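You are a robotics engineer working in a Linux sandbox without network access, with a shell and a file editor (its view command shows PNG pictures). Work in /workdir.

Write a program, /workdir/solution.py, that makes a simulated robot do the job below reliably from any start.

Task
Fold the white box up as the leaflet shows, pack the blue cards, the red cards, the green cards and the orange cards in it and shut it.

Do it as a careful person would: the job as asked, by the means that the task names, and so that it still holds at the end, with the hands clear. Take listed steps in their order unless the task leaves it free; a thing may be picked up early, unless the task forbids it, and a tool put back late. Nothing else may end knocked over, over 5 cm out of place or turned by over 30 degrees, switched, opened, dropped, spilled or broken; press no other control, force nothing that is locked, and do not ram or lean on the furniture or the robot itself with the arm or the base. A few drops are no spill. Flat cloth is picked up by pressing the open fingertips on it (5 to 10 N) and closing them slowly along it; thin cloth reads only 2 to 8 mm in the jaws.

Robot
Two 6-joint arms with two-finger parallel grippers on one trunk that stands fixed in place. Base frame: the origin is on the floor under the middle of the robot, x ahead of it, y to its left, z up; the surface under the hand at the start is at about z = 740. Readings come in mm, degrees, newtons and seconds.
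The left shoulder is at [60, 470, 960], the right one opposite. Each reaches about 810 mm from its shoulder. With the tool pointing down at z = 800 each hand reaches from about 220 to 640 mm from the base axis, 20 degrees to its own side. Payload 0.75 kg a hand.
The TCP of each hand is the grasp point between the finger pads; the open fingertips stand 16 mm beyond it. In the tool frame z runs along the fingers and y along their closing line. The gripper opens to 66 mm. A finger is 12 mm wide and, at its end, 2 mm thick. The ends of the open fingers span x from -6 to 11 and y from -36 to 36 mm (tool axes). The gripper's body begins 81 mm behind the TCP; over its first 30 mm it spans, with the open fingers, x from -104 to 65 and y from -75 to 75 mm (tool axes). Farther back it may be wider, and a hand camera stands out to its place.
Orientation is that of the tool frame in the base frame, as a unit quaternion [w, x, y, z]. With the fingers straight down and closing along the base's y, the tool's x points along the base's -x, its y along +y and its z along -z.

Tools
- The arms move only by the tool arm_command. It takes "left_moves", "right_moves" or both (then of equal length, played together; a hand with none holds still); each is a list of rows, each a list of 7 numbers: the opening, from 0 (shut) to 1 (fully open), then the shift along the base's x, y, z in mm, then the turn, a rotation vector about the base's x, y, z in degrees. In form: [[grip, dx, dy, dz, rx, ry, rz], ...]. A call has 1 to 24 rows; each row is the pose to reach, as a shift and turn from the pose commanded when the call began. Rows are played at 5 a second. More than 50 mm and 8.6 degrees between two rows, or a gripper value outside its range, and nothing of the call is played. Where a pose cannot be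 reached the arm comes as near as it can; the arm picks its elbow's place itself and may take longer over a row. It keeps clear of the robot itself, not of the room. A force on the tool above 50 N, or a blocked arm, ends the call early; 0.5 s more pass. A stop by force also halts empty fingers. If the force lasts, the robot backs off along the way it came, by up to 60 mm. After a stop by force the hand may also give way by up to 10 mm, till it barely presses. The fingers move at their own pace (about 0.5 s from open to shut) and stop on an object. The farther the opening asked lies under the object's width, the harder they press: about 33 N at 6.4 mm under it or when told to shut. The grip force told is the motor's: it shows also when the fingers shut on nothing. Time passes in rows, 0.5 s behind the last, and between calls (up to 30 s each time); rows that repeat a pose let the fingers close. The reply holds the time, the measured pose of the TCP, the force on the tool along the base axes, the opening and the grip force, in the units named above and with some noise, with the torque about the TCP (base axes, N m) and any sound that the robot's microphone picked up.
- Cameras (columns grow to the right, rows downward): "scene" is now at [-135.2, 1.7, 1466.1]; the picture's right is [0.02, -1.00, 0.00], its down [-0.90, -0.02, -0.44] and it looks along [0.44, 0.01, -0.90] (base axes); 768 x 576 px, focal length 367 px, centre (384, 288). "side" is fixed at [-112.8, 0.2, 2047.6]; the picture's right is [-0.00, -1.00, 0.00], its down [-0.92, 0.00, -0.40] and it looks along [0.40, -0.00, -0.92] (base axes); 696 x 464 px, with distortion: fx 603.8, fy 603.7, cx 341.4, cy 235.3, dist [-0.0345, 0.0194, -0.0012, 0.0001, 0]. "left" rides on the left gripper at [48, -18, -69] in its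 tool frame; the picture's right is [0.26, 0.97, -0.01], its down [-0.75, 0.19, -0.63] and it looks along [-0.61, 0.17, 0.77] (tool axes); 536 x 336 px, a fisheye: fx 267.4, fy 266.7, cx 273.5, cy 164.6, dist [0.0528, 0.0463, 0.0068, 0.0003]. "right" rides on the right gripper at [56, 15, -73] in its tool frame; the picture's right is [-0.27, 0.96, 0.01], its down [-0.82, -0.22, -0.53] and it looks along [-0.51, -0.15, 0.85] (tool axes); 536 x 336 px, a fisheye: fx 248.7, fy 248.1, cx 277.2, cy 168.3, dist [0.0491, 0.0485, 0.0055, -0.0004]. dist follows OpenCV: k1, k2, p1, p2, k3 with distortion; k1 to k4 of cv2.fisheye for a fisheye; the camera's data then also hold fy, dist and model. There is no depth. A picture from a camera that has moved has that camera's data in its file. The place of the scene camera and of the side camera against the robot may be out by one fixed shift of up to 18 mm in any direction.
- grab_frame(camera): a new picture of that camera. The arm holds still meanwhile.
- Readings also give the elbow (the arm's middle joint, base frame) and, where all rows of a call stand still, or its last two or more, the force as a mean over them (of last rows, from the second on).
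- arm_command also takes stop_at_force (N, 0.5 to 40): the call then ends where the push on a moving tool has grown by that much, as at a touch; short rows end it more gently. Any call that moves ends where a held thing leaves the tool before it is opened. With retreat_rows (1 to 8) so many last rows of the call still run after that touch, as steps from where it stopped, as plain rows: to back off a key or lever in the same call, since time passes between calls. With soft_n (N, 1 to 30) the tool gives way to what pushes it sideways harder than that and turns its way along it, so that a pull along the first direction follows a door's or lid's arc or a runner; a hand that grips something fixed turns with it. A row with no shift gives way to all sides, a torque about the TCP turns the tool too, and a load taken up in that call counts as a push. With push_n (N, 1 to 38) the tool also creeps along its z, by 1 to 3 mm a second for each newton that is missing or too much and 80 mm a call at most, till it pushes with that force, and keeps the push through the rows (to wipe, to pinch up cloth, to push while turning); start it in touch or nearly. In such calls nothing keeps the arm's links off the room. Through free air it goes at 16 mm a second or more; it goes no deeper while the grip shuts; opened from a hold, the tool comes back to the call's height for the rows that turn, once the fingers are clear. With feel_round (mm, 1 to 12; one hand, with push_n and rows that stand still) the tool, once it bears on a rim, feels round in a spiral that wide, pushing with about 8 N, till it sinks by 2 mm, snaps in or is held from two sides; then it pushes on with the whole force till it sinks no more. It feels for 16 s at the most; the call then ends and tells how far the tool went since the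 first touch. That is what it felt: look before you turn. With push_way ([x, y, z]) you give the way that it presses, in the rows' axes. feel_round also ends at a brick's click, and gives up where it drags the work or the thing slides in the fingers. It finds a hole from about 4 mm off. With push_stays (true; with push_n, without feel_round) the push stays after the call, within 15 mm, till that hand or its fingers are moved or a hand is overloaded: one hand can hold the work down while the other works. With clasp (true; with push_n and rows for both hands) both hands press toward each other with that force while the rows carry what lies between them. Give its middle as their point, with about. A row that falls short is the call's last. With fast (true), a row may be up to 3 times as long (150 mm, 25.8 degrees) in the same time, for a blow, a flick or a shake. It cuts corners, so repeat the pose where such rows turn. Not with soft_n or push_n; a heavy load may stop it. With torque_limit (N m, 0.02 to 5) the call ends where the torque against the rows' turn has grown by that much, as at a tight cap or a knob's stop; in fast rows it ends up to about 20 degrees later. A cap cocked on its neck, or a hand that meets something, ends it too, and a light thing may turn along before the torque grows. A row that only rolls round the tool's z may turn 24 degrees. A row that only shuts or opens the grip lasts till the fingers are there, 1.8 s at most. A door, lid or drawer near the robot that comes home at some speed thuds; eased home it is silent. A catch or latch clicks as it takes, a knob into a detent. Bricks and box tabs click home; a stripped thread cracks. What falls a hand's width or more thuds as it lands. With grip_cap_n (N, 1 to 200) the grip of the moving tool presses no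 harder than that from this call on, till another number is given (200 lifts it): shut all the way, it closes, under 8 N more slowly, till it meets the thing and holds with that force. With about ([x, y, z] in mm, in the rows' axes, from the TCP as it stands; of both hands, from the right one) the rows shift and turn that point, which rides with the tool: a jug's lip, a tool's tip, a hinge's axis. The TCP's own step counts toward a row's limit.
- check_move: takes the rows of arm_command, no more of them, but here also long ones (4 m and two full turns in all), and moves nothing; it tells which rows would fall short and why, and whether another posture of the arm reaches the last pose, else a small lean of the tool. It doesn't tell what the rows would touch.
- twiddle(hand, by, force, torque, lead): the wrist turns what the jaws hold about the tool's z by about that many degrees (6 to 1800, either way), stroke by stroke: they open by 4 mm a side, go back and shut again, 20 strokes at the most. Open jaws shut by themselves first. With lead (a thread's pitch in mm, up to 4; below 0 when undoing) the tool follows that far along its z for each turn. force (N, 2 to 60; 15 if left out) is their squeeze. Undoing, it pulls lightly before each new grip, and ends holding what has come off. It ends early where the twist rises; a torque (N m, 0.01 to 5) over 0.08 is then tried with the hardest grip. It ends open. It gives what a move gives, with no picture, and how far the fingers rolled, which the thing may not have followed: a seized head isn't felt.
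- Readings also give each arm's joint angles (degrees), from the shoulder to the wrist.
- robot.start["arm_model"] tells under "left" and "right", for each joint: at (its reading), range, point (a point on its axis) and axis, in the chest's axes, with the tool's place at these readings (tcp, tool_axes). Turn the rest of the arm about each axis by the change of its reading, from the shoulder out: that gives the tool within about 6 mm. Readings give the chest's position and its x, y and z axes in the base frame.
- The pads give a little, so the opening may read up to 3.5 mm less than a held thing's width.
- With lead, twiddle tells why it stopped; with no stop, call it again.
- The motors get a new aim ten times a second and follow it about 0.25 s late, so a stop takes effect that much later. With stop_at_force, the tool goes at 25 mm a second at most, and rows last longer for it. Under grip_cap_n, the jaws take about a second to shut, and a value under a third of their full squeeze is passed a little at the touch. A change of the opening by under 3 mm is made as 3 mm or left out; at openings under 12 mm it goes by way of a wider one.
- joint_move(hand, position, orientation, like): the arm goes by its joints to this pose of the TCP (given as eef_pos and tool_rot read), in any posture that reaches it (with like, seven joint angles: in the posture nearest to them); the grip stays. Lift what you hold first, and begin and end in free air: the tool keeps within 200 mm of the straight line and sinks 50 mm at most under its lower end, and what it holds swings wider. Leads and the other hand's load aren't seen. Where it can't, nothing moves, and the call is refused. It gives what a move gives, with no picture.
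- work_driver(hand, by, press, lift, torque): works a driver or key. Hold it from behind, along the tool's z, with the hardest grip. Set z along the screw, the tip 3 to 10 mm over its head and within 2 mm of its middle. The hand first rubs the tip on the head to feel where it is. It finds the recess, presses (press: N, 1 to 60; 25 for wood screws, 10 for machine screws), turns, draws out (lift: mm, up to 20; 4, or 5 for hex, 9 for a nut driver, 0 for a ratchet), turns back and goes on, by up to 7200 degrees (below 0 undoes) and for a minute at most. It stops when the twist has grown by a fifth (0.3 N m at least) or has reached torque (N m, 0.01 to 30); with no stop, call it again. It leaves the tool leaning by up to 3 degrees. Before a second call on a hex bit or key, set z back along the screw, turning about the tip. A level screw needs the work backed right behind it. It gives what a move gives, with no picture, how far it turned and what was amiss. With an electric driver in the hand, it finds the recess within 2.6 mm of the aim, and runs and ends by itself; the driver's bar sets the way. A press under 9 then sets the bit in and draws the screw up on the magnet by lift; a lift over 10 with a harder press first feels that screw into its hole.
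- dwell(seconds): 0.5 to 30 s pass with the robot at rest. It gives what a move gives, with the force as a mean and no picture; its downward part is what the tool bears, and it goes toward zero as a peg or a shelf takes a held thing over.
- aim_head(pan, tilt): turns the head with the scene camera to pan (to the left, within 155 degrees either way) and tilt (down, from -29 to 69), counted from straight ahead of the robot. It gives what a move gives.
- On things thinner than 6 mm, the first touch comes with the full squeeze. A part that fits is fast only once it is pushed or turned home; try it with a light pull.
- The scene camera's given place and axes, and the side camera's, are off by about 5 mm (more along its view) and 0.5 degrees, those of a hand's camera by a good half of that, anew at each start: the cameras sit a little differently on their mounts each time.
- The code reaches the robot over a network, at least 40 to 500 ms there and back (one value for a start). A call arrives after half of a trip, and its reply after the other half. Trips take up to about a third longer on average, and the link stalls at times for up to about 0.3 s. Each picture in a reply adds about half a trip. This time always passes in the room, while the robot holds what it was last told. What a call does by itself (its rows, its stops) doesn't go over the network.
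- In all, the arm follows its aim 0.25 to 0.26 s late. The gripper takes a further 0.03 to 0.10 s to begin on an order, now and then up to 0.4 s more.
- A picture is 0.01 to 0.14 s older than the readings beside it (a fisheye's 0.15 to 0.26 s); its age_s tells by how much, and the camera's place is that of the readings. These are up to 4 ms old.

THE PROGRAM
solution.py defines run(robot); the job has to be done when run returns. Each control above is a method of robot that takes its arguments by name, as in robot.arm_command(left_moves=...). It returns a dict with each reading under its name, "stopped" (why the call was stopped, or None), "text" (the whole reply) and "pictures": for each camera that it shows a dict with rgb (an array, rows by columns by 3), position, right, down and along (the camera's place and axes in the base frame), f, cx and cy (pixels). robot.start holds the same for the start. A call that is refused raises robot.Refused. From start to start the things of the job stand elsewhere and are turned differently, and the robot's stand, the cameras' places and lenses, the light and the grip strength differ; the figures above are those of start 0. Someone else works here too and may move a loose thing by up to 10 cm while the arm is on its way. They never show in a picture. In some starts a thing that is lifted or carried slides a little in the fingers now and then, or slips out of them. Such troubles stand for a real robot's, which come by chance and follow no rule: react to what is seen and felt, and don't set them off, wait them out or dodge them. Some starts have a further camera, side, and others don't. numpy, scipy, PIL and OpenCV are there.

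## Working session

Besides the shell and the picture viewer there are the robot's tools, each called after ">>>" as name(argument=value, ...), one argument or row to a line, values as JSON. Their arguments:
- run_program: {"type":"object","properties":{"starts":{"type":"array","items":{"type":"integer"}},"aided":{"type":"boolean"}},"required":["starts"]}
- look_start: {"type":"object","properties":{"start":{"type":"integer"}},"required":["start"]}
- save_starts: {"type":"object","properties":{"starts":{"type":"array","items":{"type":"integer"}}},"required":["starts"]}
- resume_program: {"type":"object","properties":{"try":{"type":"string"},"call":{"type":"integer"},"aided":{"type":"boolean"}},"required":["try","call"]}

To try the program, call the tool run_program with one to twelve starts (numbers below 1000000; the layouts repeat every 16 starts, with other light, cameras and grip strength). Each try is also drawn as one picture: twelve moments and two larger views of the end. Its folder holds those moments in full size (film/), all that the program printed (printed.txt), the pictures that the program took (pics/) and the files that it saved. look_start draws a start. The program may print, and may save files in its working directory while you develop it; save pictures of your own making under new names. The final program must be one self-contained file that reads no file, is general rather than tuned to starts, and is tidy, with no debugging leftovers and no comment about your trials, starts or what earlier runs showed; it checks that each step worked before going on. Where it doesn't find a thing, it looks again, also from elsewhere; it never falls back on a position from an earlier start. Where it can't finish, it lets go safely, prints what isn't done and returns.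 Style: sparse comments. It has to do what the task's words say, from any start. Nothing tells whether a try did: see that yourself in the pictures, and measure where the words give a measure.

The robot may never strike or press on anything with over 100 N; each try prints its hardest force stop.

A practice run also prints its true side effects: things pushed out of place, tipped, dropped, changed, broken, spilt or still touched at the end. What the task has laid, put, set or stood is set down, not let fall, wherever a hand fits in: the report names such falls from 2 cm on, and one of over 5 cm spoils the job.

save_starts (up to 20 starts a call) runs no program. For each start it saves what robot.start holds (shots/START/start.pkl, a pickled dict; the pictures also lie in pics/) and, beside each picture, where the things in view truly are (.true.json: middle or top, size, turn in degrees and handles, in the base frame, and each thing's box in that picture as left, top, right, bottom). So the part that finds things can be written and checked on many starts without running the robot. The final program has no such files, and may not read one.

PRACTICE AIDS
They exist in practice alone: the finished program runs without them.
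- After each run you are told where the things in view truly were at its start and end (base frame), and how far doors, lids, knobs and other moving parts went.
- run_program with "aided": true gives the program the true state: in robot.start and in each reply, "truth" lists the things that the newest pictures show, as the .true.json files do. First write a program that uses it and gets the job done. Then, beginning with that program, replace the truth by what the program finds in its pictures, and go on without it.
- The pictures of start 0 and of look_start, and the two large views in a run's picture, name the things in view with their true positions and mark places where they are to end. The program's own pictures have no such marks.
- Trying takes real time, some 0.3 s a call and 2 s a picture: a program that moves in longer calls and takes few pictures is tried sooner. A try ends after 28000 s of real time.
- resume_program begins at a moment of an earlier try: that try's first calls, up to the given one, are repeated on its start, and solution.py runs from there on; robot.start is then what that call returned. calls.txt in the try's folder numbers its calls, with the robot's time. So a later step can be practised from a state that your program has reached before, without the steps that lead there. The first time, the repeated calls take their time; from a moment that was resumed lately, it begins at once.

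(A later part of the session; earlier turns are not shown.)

```bash
cd /workdir && cat src/e_steps.py
```

```text
# ----------------------------------------------------------------- the job

class Job(Bench):
    # panel: (width, angle to fold to, least angle at rest, place along the crease,
    #         stance of the folding hand, point and stance of the holding hand)
    FLAPS = {
        'far side': (49.2, 140, 55, -55, (6, -24, 90), (-45, -35), (-15, 30, 30)),
        'near side': (49.2, 140, 55, 50, (-6, -20, 90), (66, 66), (0, 32, 30)),
        'far wing': (41.9, 178, 75, 18, (6, 28, -90), (-45, 205), (-15, -30, -30)),
        'near wing': (41.9, 178, 75, 8, (-6, 20, -90), (78, 198), (0, -34, 0)),
        'flap': (41.0, 126, 42, 0, (0, 10, 0), (0, 150), (-5, -30, 0)),
    }
    # ear: (stance of the folding hand, point and stance of the holding hand)
    EARS = {
        'near front ear': ((2, -15, 90), (-58, 50), (0, 22, 90)),
        'near back ear': ((2, 35, -90), (-56, -28), (0, -12, -90)),
        'far front ear': ((0, -25, 90), (60, 50), (0, 30, 90)),
        'far back ear': ((-12, 38, -90), (60, -25), (0, -18, -90)),
    }
    tilt = 2.3

    def steps(self):
        """Each step: what it is, how it is done, how it is checked, and what these two take."""
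        def folds(action, names):
            return [(f'folding the {name}', action, self.is_folded, name) for name in names]

        return [('finding the box', self.calibrate, None),
                ('laying the box ready', self.lay_ready, None, -75, 30),
                *folds(self.fold_flap, ('far side', 'near side')),
                *folds(self.fold_ear, self.EARS),
                ('raising the front wall', self.raise_front, self.is_raised),
                ('locking the inner wall', self.lock_front, self.is_locked),
                *folds(self.fold_flap, ('far wing', 'near wing', 'flap')),
                *((f'packing the {colour} cards', self.pack, self.is_packed, colour)
                  for colour in HUES),
                ('lifting the back wall', self.raise_back, self.is_back_raised),
                ('shutting the lid', self.shut, self.is_shut)]

    def insist(self, what, action, check, *args, tries=5):
        def attempt(call, *args):
            try:
                return call(*args) in (None, True)
            except Trouble as trouble:
                print(f'{what}: {trouble}')
                DBG('TROUBLE', what, trouble, TRUTH())
                if call != self.let_go:
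                    attempt(self.let_go)
                return False

        for _ in range(tries):
            smooth = attempt(action, *args)
            if attempt(check, *args) if check else smooth:
                CKPT(self, what)
                return
            DBG('AGAIN', what)
        raise Unfinished(what)

    def lay_ready(self, y=-75, spare=0):
        edge = np.polyval(self.table_edge, (y + 25) * self.lid_arm.side)
        self.slide_box(np.clip(edge + 108, 415, 426), y, spare)

    def is_folded(self, name):
        shapes = [{name: angle} for angle in range(0, 125, 4)]
        if name in self.FLAPS:
            self.look(shapes)
            return self.box.angles[name] > self.FLAPS[name][2]
        self.look(shapes, [{PANELS[name][0]: angle} for angle in range(58, 83, 4)])
        return self.box.angles[name] > 70

    # --------------------------------------------- sides, wings and lid flap

    def on_panel(self, name, point, gap, force=(0, 0, 0), level=False):
        """The outer fingertip of the folding hand on a point.

        At the table's near edge the hand is held almost level: the inner fingertip
        then rests on the board and keeps the outer one from dropping over that edge.
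        """
        stance = self.FLAPS[name][4]
        finger = np.sign(attitude(*stance)[:, 1] @ crease(name)[1])
        if level and 'near' in name:
            stance = (-self.tilt, *stance[1:])
        return self.aim(point, stance, gap, finger, force)

    def pry(self, name, arm, holder):
        """Lifts a panel off the table by its cut edge."""
        def edge(height):
            return self.spot(name, np.degrees(np.arcsin(min(1, height / width))), width, place)

        def low(off, force=(0, 0, 0)):
            return self.on_panel(name, start + off * out, 58 + off, force, level=True)

        width, _, _, place, stance, *_ = self.FLAPS[name]
        (start, out, _), height = edge(0), width * sin(28)
        finger, squeeze = np.sign(attitude(*stance)[:, 1] @ out), 26 if name == 'flap' else 22
        self.move({arm: self.way(arm, low(7).moved(10 * UP))})
        self.move({arm: [low(7, -4 * UP), low(0, -6 * UP - 4 * out), low(0, -6 * UP - squeeze * out)],
                   holder: [holder.aim] * 5 + [self.push(holder, (squeeze - 8) * out - 30 * UP)]},
                  step=3)
        SHOW(self, 'in', arm, finger)
        first, risen, lift = self.tip(arm, finger), 0, 2
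        for k in range(14):
            point, along, across = edge(max(0, risen) + 6.5)
            self.move({arm: [self.on_panel(name, point, 58, lift * across - squeeze * along)]}, 3)
            tip = self.tip(arm, finger)
            before, risen = risen, tip[2] - max(-1, first[2])
            if risen > height or (first - tip) @ out > 18:
                break
            if k == 0 or risen < before + 3:
                lift = min(13, lift + 1.8)
        if 'near' in name and before < 5:
            self.tilt += 0.8 if (first - tip) @ out > 10 else -0.8
        SHOW(self, 'pried %d %.0f %.1f' % (k, lift, self.tilt), arm, finger)
        (point, along, _), lower = edge(height), edge(height / 2)[0]
        self.move({arm: [self.on_panel(name, point, 58, -3 * along),
                         *(self.on_panel(name, lower + off * out, 64) for off in (2, 12)),
                         low(7, -3 * UP)],
                   holder: [self.push(holder, -28 * UP)]}, step=8)
        self.locate()
        DBG('located', ERR(self))

    def fold_flap(self, name):
        def arc(angle, force):
            point, along, across = self.spot(name, angle, width - 13 * (angle >= 80), place)
            push = across * min(1, angle / 100 + 0.2) - along * (angle < 50)
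            return self.on_panel(name, point - 10 * UP * (angle < 80),
                                 np.interp(angle, (50, 135), (64, 24)), force * push)

        width, most, _, place, _, *held = self.FLAPS[name]
        arm, holder = [self.front_arm, self.lid_arm][::1 if 'side' in name else -1]
        if name in ('near wing', 'flap'):
            self.slide_box(402, -170)
        else:
            self.lay_ready(-75 if 'side' in name else -125)
        start, out, _ = self.spot(name, 0, width, place)
        self.hold(holder, *held)
        if self.box.angles[name] < 9:
            self.pry(name, arm, holder)
        else:
            self.move({arm: self.way(arm, self.on_panel(name, start + 7 * out + 5 * UP, 64))})
        self.move({arm: [self.on_panel(name, start, 62, -3 * UP - 7 * out, level=True),
                         *(arc(a, 5) for a in np.linspace(18, most, 9))]}, step=6)
        SHOW(self, 'folded', arm)
        self.move({arm: [arc(a, 0) for a in np.linspace(most, most / 2 - 12, 6)]}, step=10)
        self.box.angles[name] = most / 2
        self.withdraw(arm, holder)

    # ------------------------------------------------------------------ ears

    def fold_ear(self, name):
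        """Sweeps an ear round and pinches it flat on its side, so that it springs back square."""
        def at(angle, depth, gap, side, force=0):
            point, _, across = self.spot(name, angle, 33, 4 * s, depth, **{PANELS[name][0]: side})
            return self.aim((*point[:2], 31), stance, gap, finger, force * across * [1, 1, 0])

        stance, *held = self.EARS[name]
        arm, holder = [self.front_arm, self.lid_arm][::1 if 'front' in name else -1]
        s = ENDS[name.split()[0]]
        finger = -s * np.sign(attitude(*stance)[0, 1])
        self.lay_ready()
        self.hold(holder, *held, gap=60, force=30)
        self.move({arm: self.way(arm, at(0, -28, 5, 66))})
        self.move({arm: [at(0, -12, 5, 83, 1), at(15, -12, 5, 83, 3), at(40, -12, 20, 83, 2)]}, 8)
        self.move({arm: [at(60, -10, 40, 80, 1.5), at(90, -9, 60, 72, 1.5)]}, step=8)
        self.move({arm: [at(115, -8, 58, 72, 1), at(140, -5, 40, 80)]}, step=8)
        self.move({arm: [at(160, -2, 26, 80), at(172, -1.5, 4, 81)]}, step=5, rest=3)
        SHOW(self, 'pinch', arm, finger)
        self.move({arm: [at(160, -2, 26, 80), at(140, -5, 45, 80), at(115, -8, 58, 72),
                         at(90, -9, 60, 68), at(70, -10, 60, 66)]}, step=8)
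        self.box.angles[name] = 90
        self.withdraw(arm, holder)

    # ------------------------------------------------------------ front wall

    FRONTS = [{'front': front, 'top': top, 'inner': inner}
              for front in (0, 8, 16, 24, 30, 36, 42, 48, 56, 66, 78, 90)
              for top, inner in ((0, 0), (16, 2), (32, 4), (45, 4), (58, 4), (70, 4), (82, 4),
                                 (10, 82), (55, 56), (82, 56), (84, 96))]

    def on_side(self, u, gap, height=3, finger=0, force=0):
        return self.aim((u, 25, height), (0, 22, 90), gap, finger, -force * UP)

    def take_side(self):
        """Pinches the near side upright and pins the box to the table by it."""
        arm, side = self.lid_arm, self.on_side
        self.move({arm: self.way(arm, side(-116, 52, 78), 100)}, step=30)
        self.confirm()
        self.move({arm: [side(-116, 52, 6)]})
        self.move({arm: [side(-98, 44, 3, -1, 6), side(-104, 8, 3, -1, 6), side(-106, 0, force=6),
                         side(-106, 0, force=28)]}, step=4, rest=1)
        SHOW(self, 'side', arm)
        expect(arm.gap > 0.7, 'the near side is not between the fingers')
        slack, self.box.angles['near side'] = self.box.angles['near side'], 90
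        self.locate()
        DBG('located', ERR(self))
        self.box.angles['near side'] = slack

    def free_side(self):
        arm, side = self.lid_arm, self.on_side
        self.move({arm: [side(-106, 0, 4)]}, rest=1)
        self.move({arm: [side(-106, 14, 7)]}, rest=1)
        self.move({arm: [side(-106, 14, 17), side(-114, 48, 23)]}, step=6, rest=1)
        self.withdraw(arm)

    def raise_front(self):
        """Stands the front wall up and creases the inner wall so that it stays bent over."""
        def push(front, top=0, force=3):
            reach = np.interp(front, (45, 80), (52, 44))
            point, along, across = self.spot('top', top, reach, front=front)
            return self.aim(point + [0, 3.5, -9], (0, np.interp(front, (50, 90), (-22, -5)), 0), 64,
                            -1, force * across - 4 * along * (front < 45))

        arm, holder = self.front_arm, self.lid_arm
        self.lay_ready(-125)
        self.take_side()
        self.move({arm: self.way(arm, self.aim((0, -194, 12), (0, -22, 0), 64, -1))})
        self.move({holder: [self.on_side(-106, 0), self.on_side(-106, 0, 25)],
                   arm: [self.aim((0, -192, 0), (0, -22, 0), 64, -1)]}, step=6)
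        self.work_against(holder, arm, [push(6, force=0), push(8, force=0)], 4)
        SHOW(self, 'under', arm, -1)
        self.move({holder: [self.on_side(-106, 0), self.on_side(-106, 0, force=28)]}, step=6)
        self.work_against(holder, arm, [push(a) for a in (15, 22, 30, 38)], 5)
        SHOW(self, 'lifted', arm, -1)
        self.work_against(holder, arm, [push(a, force=2) for a in range(50, 91, 10)], 8)
        for force in (5, 9, 13):
            self.work_against(holder, arm, [push(90, 32, force)], 4, 1)
            SHOW(self, 'broken', arm, -1)
            if self.tip(arm, -1)[1] > -55:
                break
        self.crease_top(arm, holder)
        self.move({arm: self.rise(arm, 115)}, step=15)
        self.free_side()

    def crease_top(self, arm, holder):
        """Takes the inner wall, lays the front wall back by it and presses the two together."""
        def handle(front, lean, gap=0):
            point = self.spot('front', front, 49.3, 40, 0)[0]
            return self.aim(point + [0, 30 * sin(lean), 30 * cos(lean)], (0, lean, 0), gap)

        def press(top, lean, gap, force=0):
            point, _, across = self.spot('top', top, 32, 40, front=0)
            return self.aim(point, (0, lean, 0), gap, -1, force * across)

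        self.work_against(holder, arm, [handle(72, 15, 40)], 8)
        self.move({arm: [handle(72, 15)]}, rest=3)
        SHOW(self, 'grip', arm)
        if arm.gap > 0.7:
            self.move({arm: [handle(a, 38 - 0.3 * a) for a in (60, 45, 30, 15, 0)]}, step=7)
            SHOW(self, 'laid', arm)
            self.move({arm: [press(130, 36, 14), press(145, 20, 26, 3), press(160, 5, 28, 6),
                             press(175, 0, 28, 8)]}, step=5, rest=1)
            SHOW(self, 'over', arm, -1)
            self.move({arm: [press(top, 0, 38) for top in (170, 145, 120, 90)]}, step=8)
            self.box.angles.update(front=20, top=82, inner=4)

    def is_raised(self):
        self.look(self.FRONTS)
        return self.box.angles['front'] > 10 and self.box.angles['top'] > 60

    def lock_front(self):
        """Rolls the inner wall over the ears while both sides are kept upright."""
        arm, holder = self.front_arm, self.lid_arm
        self.lay_ready(-125)
        self.take_side()
        self.square_corner(arm, holder)
        if self.roll_in(arm, holder) and self.flatten(arm, holder):
            self.press_home(arm)
        self.move({arm: [self.push(arm, -8 * UP)]}, grip_cap_n=200)
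        self.free_side()
        self.move({arm: [arm.aim.moved(3 * UP), arm.aim.moved(3 * UP, gap=OPEN)]}, rest=3)
        self.move({arm: self.rise(arm, 100)}, step=10)

    def square_corner(self, arm, holder):
        """One finger stands the far side up, the other the front wall, whose top traps the ears."""
        def corner(u, angle, inward=0, forward=0):
            _, v, z = self.spot('front', angle, 49.3, depth=0)[0]
            return self.aim((u, v - 7.5, z - 19), (0, 0, -40), 64, -1, (-inward, forward, 0))

        self.move({arm: self.way(arm, self.aim((100, -146, 8), (0, 0, -40), 64, -1), 100)})
        self.work_against(holder, arm, [corner(100, 28), corner(99, 40, 0, 2.5),
                                        corner(98, 52, 0, 3.5), corner(73, 52, 6, 3.5)], 5, 1)
        SHOW(self, 'side', arm, 1)
        self.work_against(holder, arm, [corner(73, 70, 4.5, 8), corner(73, 90, 3, 10)], 5, 1)
        SHOW(self, 'corner', arm, -1)
        self.work_against(holder, arm, [
            corner(73, 90, 0, 8), self.aim((73, -87, 32), (-24, -25, -50), 66, -1, (0, 8, 0)),
            self.aim((71, -83.5, 32), (0, -38, 0), 66, -1, (0, 8, 0))], 6)
        SHOW(self, 'swung', arm, -1)

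    def roll_in(self, arm, holder):
        """One finger backs the front wall while the other turns the inner wall down onto it."""
        def roll(v, z, forward, down):
            span = v + 83.5, max(0, z - 31)
            return self.aim((70, v, z), (0, -heading(span), 0), norm(span), 1, (0, forward, -down))

        self.work_against(holder, arm, [roll(-48, 68, 8, 0), roll(-49.5, 54, 7.5, 2)], 5, 1)
        SHOW(self, 'backed', arm, 1)
        self.work_against(holder, arm, [roll(-49, 44, 7, 7), roll(-51, 36, 5, 9),
                                        roll(-55, 29, 3, 7)], 4, 1)
        SHOW(self, 'rolled', arm, 1)
        return self.tip(arm, 1)[2] < 42 and arm.gap < 42

    def flatten(self, arm, holder):
        """Squeezes the inner wall upright by its edge; rocking eases its tabs over the floor."""
        def foot(lean, gap, force, height=3):
            aim = self.aim((26, width - 82, height), (0, lean, 0), max(gap, width + 0.3 * lean), 1)
            return aim.moved(gap=gap, force=-force * UP)

        for _ in range(9):
            width = min(arm.gap, 28)
            for force in (9, 14, 20):
                self.work_against(holder, arm, [foot(12, width + 12, force)], 5)
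                SHOW(self, 'low', arm, 1)
                if self.tip(arm, 1)[2] < 5:
                    break
            width = np.clip(width - 3, 9, 23)
            self.move({arm: [foot(12, width + 4, 8)] * 2 + [foot(12, 0, 8)]}, step=5, rest=2)
            SHOW(self, 'sq', arm, 1)
            width = max(9, arm.gap - 6)
            self.move({arm: [foot(lean, 0, 3, 6.5 - lean / 4) for lean in range(10, -1, -1)]}, rest=1)
            SHOW(self, 'rock', arm, 1)
            if arm.gap < 10:
                return arm.gap > 5
        return False

    def press_home(self, arm):
        """Pinches the double wall and strokes it down till the tabs click into their slots."""
        def wall(height, gap, force=0):
            return self.aim((26, -78.2, height), (0, 0, 0), gap, force=-force * UP)

        self.move({arm: [wall(5, 0)]}, rest=5, grip_cap_n=6)
        SHOW(self, 'eased', arm)
        for squeeze in (10, 18, 200):
            self.move({arm: [arm.aim.moved(2 * UP, gap=14)]}, rest=2)
            self.move({arm: [wall(24, 14)]}, step=6)
            self.move({arm: [wall(24, 0)]}, rest=4, grip_cap_n=squeeze)
            for force in (14, 22, 29, 35, 40):
                self.move({arm: [wall(21, 0, force)]}, rest=2)
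                SHOW(self, 'push %d %d' % (squeeze, force), arm)
                if self.rig.clicks >= 2 or self.tip(arm)[2] < 15:
                    break
            self.move({arm: [wall(self.tip(arm)[2], 0)]})
            if self.rig.clicks >= 2:
                break
        self.box.angles.update({'front': 90, 'top': 84, 'inner': 96,
                                'near side': 90, 'far side': 90})

    def is_locked(self):
        self.look(self.FRONTS, *([{f'{end} side': a} for a in range(62, 95, 4)] for end in ENDS))
        if self.box.angles['front'] < 80:
            self.rig.clicks = 0
        return self.rig.clicks > 0

    # --------------------------------------------------------------- packing

    def pack(self, colour):
        """The packs go in two stacks of two."""
        self.slide_box(400, -25)
        self.find_packs()
        expect(colour in self.packs, 'they are nowhere to be seen')
        below = [apply(inv(self.box.pose), pack.place + UP * pack.size[2])
                 for pack in self.packed.values()]
        u = (-40, 40, 40, -40)[len(below)]
        level = max([BOARD] + [top[2] for top in below if top[0] * u > 0])
        goal = frame(apply(self.box.pose, (u, 0, level)), rot(UP * heading(self.box.pose[:, 1])))
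        self.carry_pack(colour, goal, 64)
        self.packed[colour] = self.packs.pop(colour)

    def is_packed(self, colour):
        self.park()
        view = self.locate()
        KEEP('packed', view=view, box=self.box, colour=colour, packed=self.packed)
        pack = self.packed.pop(colour, None)
        if pack and shows_colour(view, self.box, pack, colour):
            self.packed[colour] = pack
            DBG('lies', PERR(self, colour, pack))
        return colour in self.packed

    # ------------------------------------------------------------------- lid

    LIDS = [{'back': back, 'lid': lid, 'flap': 88 if lid > 70 else 60} for back, lid in (
        (0, 0), (12, 0), (24, 0), (36, 0), (48, 0), (12, 20), (30, 20), (48, 20), (48, 35),
        (48, 48), (60, 50), (72, 55), (82, 62), (85, 72), (87, 80), (88, 86), (89, 92))]

    def raise_back(self):
        """Breaks the back wall's crease by lifting the lid by its flap."""
        def by_flap(angle, force=0, gap=0):
            point, _, across = self.spot('back', angle, 202, depth=0)
            lean = 20 - 0.7 * angle
            return self.aim(point + [0, 20 * sin(lean), 20 * cos(lean)], (0, lean, 0), gap,
                            force=force * across)

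        arm, holder = self.lid_arm, self.front_arm
        self.slide_box(400, -25)
        stack = max(pack.place[2] + pack.size[2] for pack in self.packed.values())
        self.hold(holder, (-40, -20), (-10, -30, 0), 0, 22, stack - self.box.pose[2, 3])
        self.move({arm: self.way(arm, by_flap(0, gap=44), 110)})
        self.move({arm: [by_flap(0)]}, rest=2)
        expect(arm.gap > 0.7, 'the flap is not between the fingers')
        self.move({arm: [by_flap(a, 1) for a in range(10, 61, 10)]}, step=12)
        SHOW(self, 'raised', arm)
        self.move({arm: [by_flap(a) for a in (50, 40, 30, 22)]}, step=14)
        self.move({arm: [arm.aim.moved(gap=60)]}, rest=2)
        self.box.angles['back'] = 18
        self.withdraw(arm, holder, height=135)

    def is_back_raised(self):
        self.look(self.LIDS)
        return self.spot('lid', self.box.angles['lid'], 153)[0][2] > 35

    def shut(self):
        """Pushes the lid over and tucks its flap in; the hands take turns at backing the box."""
        def behind(back, lid, force=(0, 0, 0), off=0):
            if back + lid < 89:
                edge = self.spot('lid', lid, 153, back=back)[0]
                return self.aim(edge + [0, off - 4, -22], (0, 40, 0),
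                                np.clip(edge[2] - 80, 0, 64), -1)
            point = self.spot('lid', lid, 55, depth=-3 - off, back=back)[0]
            lean = np.degrees(np.arccos(max(cos(40), (83.5 - point[1]) / 64)))
            return self.aim(point, (0, lean, 0), 64, -1, force)

        def front(v, z, force=(0, 0, 0), lean=45):
            return self.aim((0, v - 3.5, z - 7), (0, -lean, 90), 60, force=force)

        def on_flap(angle, force):
            return front(*self.spot('flap', angle, 28, 0, -3, back=90, lid=64)[0][1:], (0, force, 0))

        arm, helper = self.lid_arm, self.front_arm
        back, lid = self.box.angles['back'], self.box.angles['lid']
        self.move({arm: [behind(back, lid, off=45).moved(70 * UP)],
                   helper: [front(-125, 130), front(-115, 75)]}, step=30)
        self.confirm()
        if lid < 76:
            lid = min(lid, 58)
            self.move({arm: [behind(back, lid, off=45)], helper: [front(-95, 42)]})
            self.move({helper: [front(-84, 42)]}, step=4)
            self.move({arm: [behind(a, lid) for a in (*np.arange(back, 85, 10), 88, 90)]}, step=12)
            SHOW(self, 'upright', arm, -1)
            self.move({arm: [behind(90, a, (0, -2.5 * cos(a), -2.5 * sin(a)))
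                             for a in np.linspace(lid, 64, 7)]}, step=5)
            SHOW(self, 'ajar', arm, 1)
            self.move({helper: [front(-125, 50), front(-120, 100), on_flap(40, 0)]})
            self.move({helper: [on_flap(60 + 8.4 * k, 0.8 * k) for k in range(6)],
                       arm: [behind(90, 64, (0, -1 - 0.6 * k, -2.3)) for k in range(6)]}, rest=2)
            SHOW(self, 'tuck', helper)
            self.move({helper: [front(-67, z, (0, 4, 0)) for z in (84, 78, 72, 67, 64, 64)],
                       arm: [behind(90, a, (0, -4, -3)) for a in (66, 69, 72, 75, 78, 80)]}, rest=1)
            SHOW(self, 'in', arm, 1)
            self.move({helper: [front(-80, 66), front(-95, 72), front(-95, 95)],
                       arm: [behind(90, 80, (0, 0, -3))]})
        self.move({helper: [front(-50, 105, lean=35)]})
        self.move({helper: [front(-50, 72, (0, 0, -2), 35)]}, step=6)
        self.move({arm: [behind(90, 64, off=40)]}, step=10)
        for force in (3, 6, 10, 14):
            self.move({helper: [front(-50, 59, (0, 0, -force), 35)]}, step=3, rest=1)
            SHOW(self, 'shut', helper)
            if self.tip(helper)[2] < 55:
                break
        self.move({helper: [front(-50, z, lean=35) for z in (60, 75, 100)]}, step=6)
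        self.box.angles.update(self.LIDS[-1])

    def is_shut(self):
        self.look(self.LIDS)
        return self.box.angles['back'] + self.box.angles['lid'] > 175


def run(robot):
    job = Job(robot)
    steps = job.steps()
    try:
        while steps:
            job.insist(*steps[0])
            steps.pop(0)
    except Unfinished:
        print('Not done:', ', '.join(step[0] for step in steps))
    try:
        job.park()
    except Trouble as trouble:
        print(f'parking the hands: {trouble}')
```

```bash
cd /workdir && cat src/b_y_packs.py src/b_vision.py
```

```text
# ------------------------------------------------------------ the card packs

# colour: (hue, how far it may be off, weight of the colour alone beside the white print)
HUES = {'blue': (217, 30, 0.3), 'red': (357, 14, 0.1), 'green': (145, 30, 0.3),
        'orange': (32, 14, 0)}
PACK = np.array([85.0, 55.0, 18.0])


class Pack:
    """A pack on a level top: its frame has x along the pack and its origin under the middle."""

    def __init__(self, pose, scale, score=0.0):
        self.pose, self.scale, self.score = pose, scale, score
        self.place, self.size = pose[:3, 3], PACK * scale

    def footprint(self, margin=0):
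        corners = np.array([(1, 1, 0), (1, -1, 0), (-1, -1, 0), (-1, 1, 0)])
        return apply(self.pose, corners * (self.size / 2 + margin))


def overlap(a, b):
    """Whether two sets of points cover common ground, seen from above."""
    a, b = (cv2.convexHull(np.float32(points[:, :2])) for points in (a, b))
    return cv2.intersectConvexConvex(a, b)[0] > 0


def fit_pack(view, place, yaws, reach, cell, scales=np.arange(0.9, 1.11, 0.02), pull=0):
    """The pack whose edges suit a picture best, within reach of a place."""
    half = int((reach + 70) / cell)
    flat = np.dstack([*np.mgrid[-half:half + 1, -half:half + 1] * cell,
                      np.full((2 * half + 1,) * 2, PACK[2])])
    inner = int(reach / cell)
    stray = pull * cell * np.hypot(*np.mgrid[-inner:inner + 1, -inner:inner + 1])
    sight = view.pose[:3, 3] - place
    best = Pack(frame(place), 1.0)

    def shifted(image, along, across):
        return cv2.getRectSubPix(image, (2 * inner + 1,) * 2,
                                 (half + across / cell, half + along / cell))

    for yaw in yaws:
        pose = frame(place, rot(UP * yaw))
        pixels = view.pixels(apply(pose, flat))
        top = cv2.GaussianBlur(sample(view.rgb, pixels), (0, 0), 0.8)
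        clear = np.float32(view.shows(pixels) & (top.max(2) > 0.45 * np.percentile(top, 90)))
        clear = cv2.erode(clear, np.ones((5, 5)))[..., None]
        top = np.log(top + 25)
        top -= 0.4 * top.mean(2, keepdims=True)
        ends, flanks = (
            np.sqrt(norm(cv2.blur(np.gradient(top, axis=k) * clear, size), axis=2))
            for k, size in enumerate([(int(24 / cell) * 2 + 1, 1), (1, int(39 / cell) * 2 + 1)]))
        foot = sight @ pose[:3, :2] * PACK[2] / sight[2]
        for scale in scales:
            a, b = PACK[:2] * scale / 2
            score = (shifted(ends, a, 0) + shifted(ends, -a, 0)
                     + 1.5 * (shifted(flanks, 0, b) + shifted(flanks, 0, -b))
                     + 0.4 * shifted(ends, *(foot + [np.copysign(a, foot[0]), 0])) * (cell > 1)
                     + 0.4 * shifted(flanks, *(foot + [0, np.copysign(b, foot[1])])) * (cell > 1))
            score -= stray
            at = np.unravel_index(score.argmax(), score.shape)
            if score[at] > best.score:
                best = Pack(pose @ frame([*(np.array(at) - inner) * cell, 0]), scale, score[at])
    return best


def colour_marks(view, white, points):
    """For each colour, how much a grid of points 2 mm apart looks like a pack of it."""
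    pixels = view.pixels(points)
    top = sample(view.rgb, pixels) / np.float32(white)
    ground = cv2.morphologyEx(top, cv2.MORPH_OPEN, np.ones((9, 9)))
    hue, saturation, value = np.moveaxis(cv2.cvtColor(ground, cv2.COLOR_RGB2HSV), 2, 0)
    printed = cv2.GaussianBlur((top - ground).max(2), (0, 0), 1)
    printed = np.clip((printed - np.percentile(printed, 30) - 0.05) / 0.12, 0, 1)
    vivid = view.shows(pixels) * np.clip((saturation * value - 0.06) / 0.14, 0, 1)
    return {colour: vivid * (abs(wrap(hue - middle)) < span) * (printed + plain)
            for colour, (middle, span, plain) in HUES.items()}


def white_of(view, box):
    board = apply(box.pose, np.mgrid[-60:61:10, 90:231:10, 3:4].reshape(3, -1).T)
    return np.percentile(sample(view.rgb, view.pixels(board)[None])[0], 75, axis=0)


def shows_colour(view, box, pack, colour):
    """Whether the picture has that colour where this pack's top should be."""
    top = apply(pack.pose, np.dstack([*np.mgrid[-36:37:3, -21:22:3], np.full((25, 15), PACK[2])]))
    rgb = np.median(sample(view.rgb, view.pixels(top)), axis=(0, 1)) / white_of(view, box)
    hue, saturation, _ = cv2.cvtColor(np.float32([[rgb]]), cv2.COLOR_RGB2HSV)[0, 0]
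    DBG('colour', int(hue), int(100 * saturation))
    return saturation > 0.06 and abs(wrap(hue - HUES[colour][0])) < 55


def spot_packs(view, box, colours, taken):
    """The packs of these colours that the picture shows away from the places taken."""
    grid = table_grid(box.pose[2, 3] + PACK[2], 2)
    marks = colour_marks(view, white_of(view, box), grid)
    packs = {}
    for colour in colours:
        free = (grid[..., 0] > 190) & (grid[..., 0] < 830) & (abs(grid[..., 1]) < 620)
        for place in [*taken, *(pack.place for pack in packs.values())]:
            free &= norm((grid - place)[..., :2], axis=2) > 50
        score, found = cv2.GaussianBlur(marks[colour] * free, (0, 0), 9), []
        floor = max(0.015, 0.35 * score.max())
        while len(found) < 4 and score.max() > floor:
            at = np.unravel_index(score.argmax(), score.shape)
            pack = fit_pack(view, grid[at] - UP * PACK[2], range(0, 180, 5), 24, 2, (0.93, 1, 1.07))
            found.append((pack.score * score[at] ** 0.25, pack))
            score[norm(grid - grid[at], axis=2) < 60] = 0
        if found:
            pack = max(found, key=lambda f: f[0])[1]
            if pack.score > 0.85:
                packs[colour] = pack
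    return packs


# ----------------------------------------------------------------- the box

def blank_panels():
    """name: (parent, point on the crease, outward direction, outline of the flat panel)"""
    def both(half):
        return half + [(-u, v) for u, v in half[::-1]]

    panels = {
        'floor': (None, (0, 0), (0, 0), both([(106.5, -81.5), (106.5, 81.5)])),
        'front': ('floor', (0, -81.5), (0, -1), both([(108, -130.8), (108, -81.5)])),
        'top': ('front', (0, -130.8), (0, -1), both([(103.5, -137.5), (103.5, -130.8)])),
        'inner': ('top', (0, -137.5), (0, -1), both([
            (41.3, -183), (44, -186.1), (74.5, -186.1), (77.3, -183), (101.5, -183),
            (103.5, -137.5)])),
        'back': ('floor', (0, 81.5), (0, 1), both([(106.8, 81.5), (106.8, 130.6)])),
        'lid': ('back', (0, 130.6), (0, 1), both([(102, 130.6), (102, 283.5)])),
        'flap': ('lid', (0, 283.5), (0, 1), both([(97.6, 283.5), (85.1, 324.5)])),
    }
    pairs = {
        'side': ('floor', (106.5, 0), (1, 0),
                 [(106.5, -78.3), (155.7, -78.3), (155.7, 78.3), (106.5, 78.3)]),
        'front ear': ('side', (132, -78.3), (0, -1),
                      [(110, -78.3), (110, -137), (143.5, -137), (153.6, -117), (153.6, -78.3)]),
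        'back ear': ('side', (132, 78.3), (0, 1),
                     [(153.8, 78.3), (153.8, 113), (143.8, 133), (110, 133), (110, 78.3)]),
        'wing': ('lid', (102, 207), (1, 0),
                 [(102, 134.4), (111.4, 137), (119.6, 142.2), (127.9, 151.2), (136.1, 164),
                  (143.9, 179.7), (143.9, 260.5), (102, 277.5)]),
    }
    for end, s in ENDS.items():
        for name, (parent, point, outward, outline) in pairs.items():
            panels[f'{end} {name}'] = (
                f'{end} side' if parent == 'side' else parent, (s * point[0], point[1]),
                (s * outward[0], outward[1]), [(s * u, v) for u, v in outline][::s])
    return panels


ENDS = {'far': 1, 'near': -1}
BOARD = 3.0
PANELS = blank_panels()
NAMES = list(PANELS)
SLOTS = [[(u, -72.2), (u + 37, -72.2), (u + 37, -77), (u, -77)] for u in (-77, 40)]
MAP_ORIGIN = np.array([-170.0, -200.0])


def panel_maps():
    maps = np.zeros((len(NAMES), 1080, 680), np.uint8)
    for image, name in zip(maps, NAMES):
        cv2.fillPoly(image, [np.int32(np.round((PANELS[name][3] - MAP_ORIGIN) * 2))], 1)
    return maps


def edge_samples(spacing=4.0):
    rows = []
    outlines = [(k, PANELS[name][3], 0) for k, name in enumerate(NAMES)]
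    for k, outline, slot in outlines + [(0, outline, 1) for outline in SLOTS]:
        corners = np.array(outline, float)
        for a, b in zip(corners, np.roll(corners, -1, 0)):
            length = norm(b - a)
            if length > 4.5:
                count, along = max(1, int((length - 3) / spacing)), unit(b - a)
                for s in (np.arange(count) - (count - 1) / 2) * spacing:
                    rows.append((k, slot, *((a + b) / 2 + s * along), 0, along[1], -along[0], 0))
    rows = np.array(rows)
    return rows[:, 0].astype(int), rows[:, 1] > 0, rows[:, 2:5], rows[:, 5:]


def carries(hinge, name):
    return name is not None and (name == hinge or carries(hinge, PANELS[name][0]))


PANEL_MAPS = panel_maps()
EDGE_PANEL, EDGE_OF_SLOT, EDGE_POINT, EDGE_NORMAL = edge_samples()
EDGE_IS_CUT = ~PANEL_MAPS.any(0)[tuple(
    np.int32((EDGE_POINT[:, :2] + EDGE_NORMAL[:, :2] * 1.2 - MAP_ORIGIN) * 2 + 0.5).T[::-1])]
CARRIED = {hinge: np.array([carries(hinge, name) for name in NAMES]) for hinge in NAMES}


def crease(name):
    """A point on a panel's crease, its outward direction and its axis, on the flat blank."""
    _, point, outward, _ = PANELS[name]
    outward = np.array([*outward, 0.0])
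    return np.array([*point, BOARD / 2]), outward, np.cross(outward, UP)


class Box:
    def __init__(self, pose, angles=None):
        self.pose = pose
        self.angles = dict(angles or dict.fromkeys(NAMES[1:], 0.0))

    def bent(self, angles):
        return Box(self.pose, {**self.angles, **angles})

    def frames(self):
        """For each panel, the map from the flat blank to the room."""
        out = {'floor': self.pose}
        for name in NAMES[1:]:
            point, _, axis = crease(name)
            fold = nudge(np.r_[0, 0, 0, axis * self.angles[name]], point)
            out[name] = out[PANELS[name][0]] @ fold
        return out

    def corners(self):
        return [apply(pose, [(*p, BOARD / 2) for p in PANELS[name][3]])
                for name, pose in self.frames().items()]


# ------------------------------------------------------------------ seeing

class View:
    """A picture with its camera's pose, and how far that pose may be out."""

    def __init__(self, picture):
        self.data = picture
        self.pose = frame(picture['position'],
                          squared_up([picture[k] for k in ('right', 'down', 'along')]))
        self.pivot = self.pose[:3, 3]
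        self.doubt = (0.3, 0.02)
        self.rgb = rgb = np.asarray(picture['rgb'], np.float32)
        paleness = np.log((2 * rgb[..., 2] + 10) / (rgb[..., 0] + rgb[..., 1] + 10))
        self.white = np.percentile(rgb[..., 2], 97)
        dark = np.float32(rgb.max(2) < 0.38 * np.percentile(rgb.max(2), 97))
        hands = cv2.morphologyEx(dark, cv2.MORPH_OPEN, np.ones((5, 5)))
        self.layers = np.dstack([rgb[..., 2], paleness, hands])

    def pixels(self, points):
        d = self.data
        x, y, z = np.moveaxis((points - self.pose[:3, 3]) @ self.pose[:3, :3], -1, 0)
        k = d.get('dist')
        if d.get('model') == 'fisheye':
            r = np.hypot(x, y) + 1e-9
            t = np.arctan2(r, z)
            scale = t * np.polyval([*k[::-1], 1], t * t) / r
            a, b = x * scale, y * scale
        else:
            a, b = x / np.maximum(z, 1), y / np.maximum(z, 1)
            if k is not None:
                r = a * a + b * b
                scale = np.polyval([k[4], k[1], k[0], 1], r)
                a, b = (a * scale + 2 * k[2] * a * b + k[3] * (r + 2 * a * a),
                        b * scale + 2 * k[3] * a * b + k[2] * (r + 2 * b * b))
        return np.stack([d['cx'] + d['f'] * a, d['cy'] + (d.get('fy') or d['f']) * b], -1)

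    def shows(self, pixels, margin=5):
        size = np.array(self.rgb.shape[1::-1])
        return ((pixels > margin) & (pixels < size - 1 - margin)).all(-1)

    def across(self, points, along, outward):
        """Pixels of points on edges, and the edges' outward normals in the picture."""
        p = self.pixels(points)
        n = unit((self.pixels(points + along) - p)[:, ::-1] * [1, -1])
        return p, n * np.sign((n * (self.pixels(points + outward) - p)).sum(1))[:, None]


def sample(image, pixels):
    pixels = np.float32(pixels)
    return cv2.remap(image, pixels[..., 0], pixels[..., 1], cv2.INTER_LINEAR)


def first_hit(frames, eye, points, skip):
    """How far along the rays from the eye to the points (1 there) a panel is met."""
    nearest = np.full(len(points), np.inf)
    for k, pose in enumerate(frames):
        back = inv(pose)
        a = apply(back, eye)
        ray = apply(back, points) - a
        for level in (0, BOARD):
            t = (level - a[2]) / (ray[:, 2] + 1e-9)
            cell = np.clip((a[:2] + t[:, None] * ray[:, :2] - MAP_ORIGIN) * 2 + 0.5,
                           0, [679, 1079]).astype(int)
            hit = (PANEL_MAPS[k, cell[:, 1], cell[:, 0]] > 0) & (t > 0) & (skip != k)
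            nearest[hit] = np.minimum(nearest[hit], t[hit])
    return nearest


def outline_in(view, box):
    """Edge points of the box that stand against the table or show the board's brown core."""
    frames = np.array([*box.frames().values()])
    eye = view.pose[:3, 3]
    height = np.array([apply(inv(pose), eye)[2] for pose in frames])[EDGE_PANEL]
    axes, origin = frames[EDGE_PANEL, :3, :3], frames[EDGE_PANEL, :3, 3]
    flat = EDGE_POINT + np.outer(height > BOARD / 2, UP * BOARD)
    points = np.einsum('nij,nj->ni', axes, flat) + origin
    outward = np.einsum('nij,nj->ni', axes, EDGE_NORMAL)
    along = np.cross(outward, axes[:, :, 2])
    distance = norm(points - eye, axis=1)
    beside = unit(np.cross(along, points - eye))
    facing = (beside * outward).sum(1)
    beside *= (np.sign(facing) * distance * 3.5 / view.data['f'])[:, None]
    keep = np.isinf(first_hit(frames, eye, points + beside, EDGE_PANEL)) & (abs(facing) > 0.12)
    keep |= EDGE_OF_SLOT | EDGE_IS_CUT & ((outward * (eye - points)).sum(1) > 0.5 * distance)
    keep &= EDGE_IS_CUT | EDGE_OF_SLOT | (
        (points[:, 2] > box.pose[2, 3] + 12) & (EDGE_PANEL != NAMES.index('inner')))
    keep &= first_hit(frames, eye, points, EDGE_PANEL) > 1 - 1 / distance
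    keep &= np.isfinite(first_hit(frames, eye, points - beside, -1))
    keep &= view.shows(view.pixels(points))
    return (EDGE_PANEL[keep], points[keep],
            *view.across(points[keep], along[keep], outward[keep]))


def edge_strength(view, pixels, normals, reach):
    """Along each normal: how strongly white board gives way to something else."""
    steps = np.arange(-reach - 3, reach + 3.1, 0.5)
    profile = sample(view.layers, pixels[:, None] + normals[:, None] * steps[:, None])
    blue, pale, hands = np.moveaxis(profile, -1, 0)
    slope = (blue[:, 4:-8] - blue[:, 8:-4]) / view.white
    browner = pale[:, :-12] - np.minimum(pale[:, 8:-4], pale[:, 12:]) > 0.05
    board = (blue[:, :-12] > 0.4 * view.white) & (browner | (slope > 0.2))
    clear = hands[:, :-12] + hands[:, 12:] < 0.1
    return steps[6:-6], slope, slope * (board & clear), clear.all(1)


def find_edges(view, pixels, normals, reach):
    steps, slope, strength, _ = edge_strength(view, pixels, normals, reach)
    rows = np.arange(len(pixels))
    best = np.clip((strength * (1 - 0.3 * abs(steps) / reach)).argmax(1), 1, len(steps) - 2)
    a, b, c = (slope[rows, best + k] for k in (-1, 0, 1))
    found = (strength[rows, best] > 0.04) & (b >= a) & (b >= c)
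    return found, steps[best] + 0.25 * (a - c) / (a - 2 * b + c - 1e-9)


def agreement(view, box, panels=None):
    """From -1 to 1 for each edge point that no hand hides: does the picture show it?"""
    panel, _, pixels, normals = outline_in(view, box)
    if len(panel) == 0:
        return np.zeros(1)
    _, slope, strength, clear = edge_strength(view, pixels, normals, 1)
    shaded = np.array([pose[2, 2] * np.sign(apply(inv(pose), view.pose[:3, 3])[2]) < 0.2
                       for pose in box.frames().values()])
    strength = np.maximum(strength, 0.7 * abs(slope) * shaded[panel, None])
    marks = 2 * np.tanh((strength * [0.5, 0.85, 1, 0.85, 0.5]).max(1).clip(0) / 0.12) - 1
    return np.r_[0, marks[clear if panels is None else clear & panels[panel]]]


class Fit:
    """Moves a box, some of its creases and the cameras till its outline lies on the edges seen."""

    def __init__(self, views, box, doubt, hinges=None, reaches=(8, 5, 3, 3)):
        self.views, self.box, self.hinges = views, box, list(hinges or {})
        doubts = [*doubt, *(hinges or {}).values()]
        self.size = len(doubts)
        for view in views:
            doubts += list(np.repeat(view.doubt, 3))
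        self.prior = np.array(doubts, float) ** -2
        self.total = np.zeros(len(doubts))
        for reach in reaches:
            matches = [self.match(view, reach) for view in views]
            for k in range(6):
                self.improve(matches, max(0.6, reach / 3 * 0.65 ** k))
        good = [m[0][abs(self.misfit(v, m)) < 1.2] for v, m in zip(views, matches)]
        self.counts = [len(g) for g in good]
        self.support = dict(zip(NAMES, np.bincount(np.concatenate(good), minlength=len(NAMES))))
        self.spread = np.sqrt(np.diag(inv(self.information)))

    def match(self, view, reach):
        panel, points, pixels, normals = outline_in(view, self.box)
        if len(panel) == 0:
            return panel, points, pixels, normals
        found, shift = find_edges(view, pixels, normals, reach)
        back = inv(np.array([*self.box.frames().values()]))[panel]
        flat = np.einsum('nij,nj->ni', back[:, :3, :3], points) + back[:, :3, 3]
        return panel[found], flat[found], (pixels + normals * shift[:, None])[found], normals[found]

    def placed(self, panel, flat):
        poses = np.array([*self.box.frames().values()])[panel]
        return np.einsum('nij,nj->ni', poses[:, :3, :3], flat) + poses[:, :3, 3]

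    def misfit(self, view, match):
        panel, flat, seen, normals = match
        return ((seen - view.pixels(self.placed(panel, flat))) * normals).sum(1)

    def improve(self, matches, scale):
        frames = self.box.frames()
        centre = self.box.pose[:3, 3]
        mirror = np.sign(np.linalg.det(self.box.pose))
        self.information, pull = np.diag(self.prior), -self.prior * self.total
        for k, (view, (panel, flat, seen, normals)) in enumerate(zip(self.views, matches)):
            points = self.placed(panel, flat)
            pixels = view.pixels(points)
            error = ((seen - pixels) * normals).sum(1)
            slope = np.stack([((view.pixels(points + d * 0.01) - pixels) * normals).sum(1) * 100
                              for d in np.eye(3)], 1)
            rows = np.zeros((len(points), len(self.total)))
            rows[:, :6] = np.c_[slope, np.radians(np.cross(points - centre, slope))]
            for j, name in enumerate(self.hinges):
                point, _, axis = crease(name)
                moment = np.cross(points - apply(frames[name], point), slope)
                rows[:, 6 + j] = (np.radians(moment @ (frames[name][:3, :3] @ axis))
                                  * mirror * CARRIED[name][panel])
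            own = self.size + 6 * k
            rows[:, own:own + 6] = -np.c_[slope, np.radians(np.cross(points - view.pivot, slope))]
            weight = scale ** 2 / (scale ** 2 + error ** 2 / 2) ** 2
            self.information += (rows.T * weight) @ rows
            pull += (rows.T * weight) @ error
        step = np.linalg.solve(self.information, pull)
        self.total += step
        self.box = Box(nudge(step[:6], centre) @ self.box.pose, self.box.angles).bent(
            {name: self.box.angles[name] + step[6 + j] for j, name in enumerate(self.hinges)})
        for view, twist in zip(self.views, step[self.size:].reshape(-1, 6)):
            view.pose = nudge(twist, view.pivot) @ view.pose


def table_grid(height, cell):
    x, y = np.mgrid[120:920:cell, -680:680:cell]
    return np.dstack([x, y, np.full(x.shape, height)])


def search(view, box, yaws):
    """The box moved to where on the table its white shape suits the picture best."""
    cell, half = 4, 100
    centre, eye = box.pose[:3, 3], view.pose[:3, 3]
    grid = table_grid(centre[2], cell)
    top = sample(view.layers[..., 0], view.pixels(grid))
    top = cv2.copyMakeBorder(top, half, half, half, half, cv2.BORDER_REPLICATE)
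    scores = []
    for yaw in yaws:
        turned = Box(nudge(np.r_[np.zeros(5), yaw], centre) @ box.pose, box.angles)
        shape = np.zeros((2 * half + 1,) * 2, np.float32)
        for corners in turned.corners():
            ray = corners - eye
            cast = eye + ray * (centre[2] - eye[2]) / ray[:, 2:] - centre
            cv2.fillPoly(shape, [np.int32(np.round(cast[:, 1::-1] / cell + half))], 1)
        score = cv2.matchTemplate(top, shape - cv2.blur(shape, (9, 9)), cv2.TM_CCORR)
        at = np.unravel_index(score.argmax(), score.shape)
        scores.append((score[at], frame(grid[at], turned.pose[:3, :3])))
    return Box(max(scores, key=lambda s: s[0])[1], box.angles)


def find_blank(view):
    """The flat blank anywhere on the table, or None."""
    fits = []
    for mirror in (1, -1):
        box = Box(frame((420, 0, TABLE_Z), np.diag([1, mirror, 1])))
        fits.append(Fit([view], search(view, box, range(-90, 90, 3)), (20, 20, 15, 0.5, 0.5, 5)))
    best = max(fits, key=lambda fit: fit.counts[0])
    return best.box if best.counts[0] > 170 else None


def table_front(view, height):
    """The table's near edge, as the coefficients of x in y."""
    def colours(x, y):
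        points = np.stack(np.broadcast_arrays(x, y, height), -1)
        logs = np.log(sample(view.rgb, view.pixels(points)) + 15)
        return logs - 0.6 * logs.mean(-1, keepdims=True)

    x, y = np.mgrid[180:380:4, -400:401:10]
    wood = np.median(colours(x + 180, np.copysign(300, y) + y / 3), axis=(0, 1))
    lines = []
    for slope in np.arange(-0.2, 0.21, 0.01):
        unlike = norm(colours(x + slope * y, y) - wood, axis=2).clip(0, 0.35).mean(1)
        step = unlike[:-4] - unlike[4:]
        lines.append((step.max(), slope, x[step.argmax() + 2, 0]))
    return max(lines)[1:]


def finger_shift(view, tool):
    """The shift of a hand camera that lays the open fingers on their picture."""
    depth, width = np.linspace(2, 50, 13), np.linspace(-0.3, 6.7, 6)
    edge = np.c_[-1.8 - 0.21 * depth, 0 * depth, TIP[2] - depth]
    end = np.c_[width, 0 * width, 0 * width + TIP[2]]
    points = np.vstack([np.vstack([edge, end]) + [0, s * OPEN / 2, 0] for s in (1, -1)])
    along = np.array(([(0.21, 0, 1)] * len(edge) + [(1, 0, 0)] * len(end)) * 2)
    outward = np.array(([(-1, 0, 0)] * len(edge) + [(0, 0, 1)] * len(end)) * 2)
    _, normals = view.across(apply(tool, points), along @ tool[:3, :3].T, outward @ tool[:3, :3].T)
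    bright = view.rgb.max(2)
    bright = np.minimum(bright, np.float32(np.percentile(bright, 70)))
    shift = np.zeros(3)
    for step, count, reach in ((1, 10, 2), (0.4, 4, 1.2), (0.12, 4, 1)):
        span = slice(-count, count + 1)
        shifts = shift + np.mgrid[span, span, span].reshape(3, -1).T * step
        pixels = view.pixels(apply(tool, points - shifts[:, None]))
        image = cv2.GaussianBlur(bright, (0, 0), 0.6 * reach)
        outer, inner = (sample(image, pixels + s * reach * normals) for s in (1, -1))
        shift = shifts[((outer - inner) / np.sqrt(outer + inner + 20)).mean(1).argmax()]
    return shift
```

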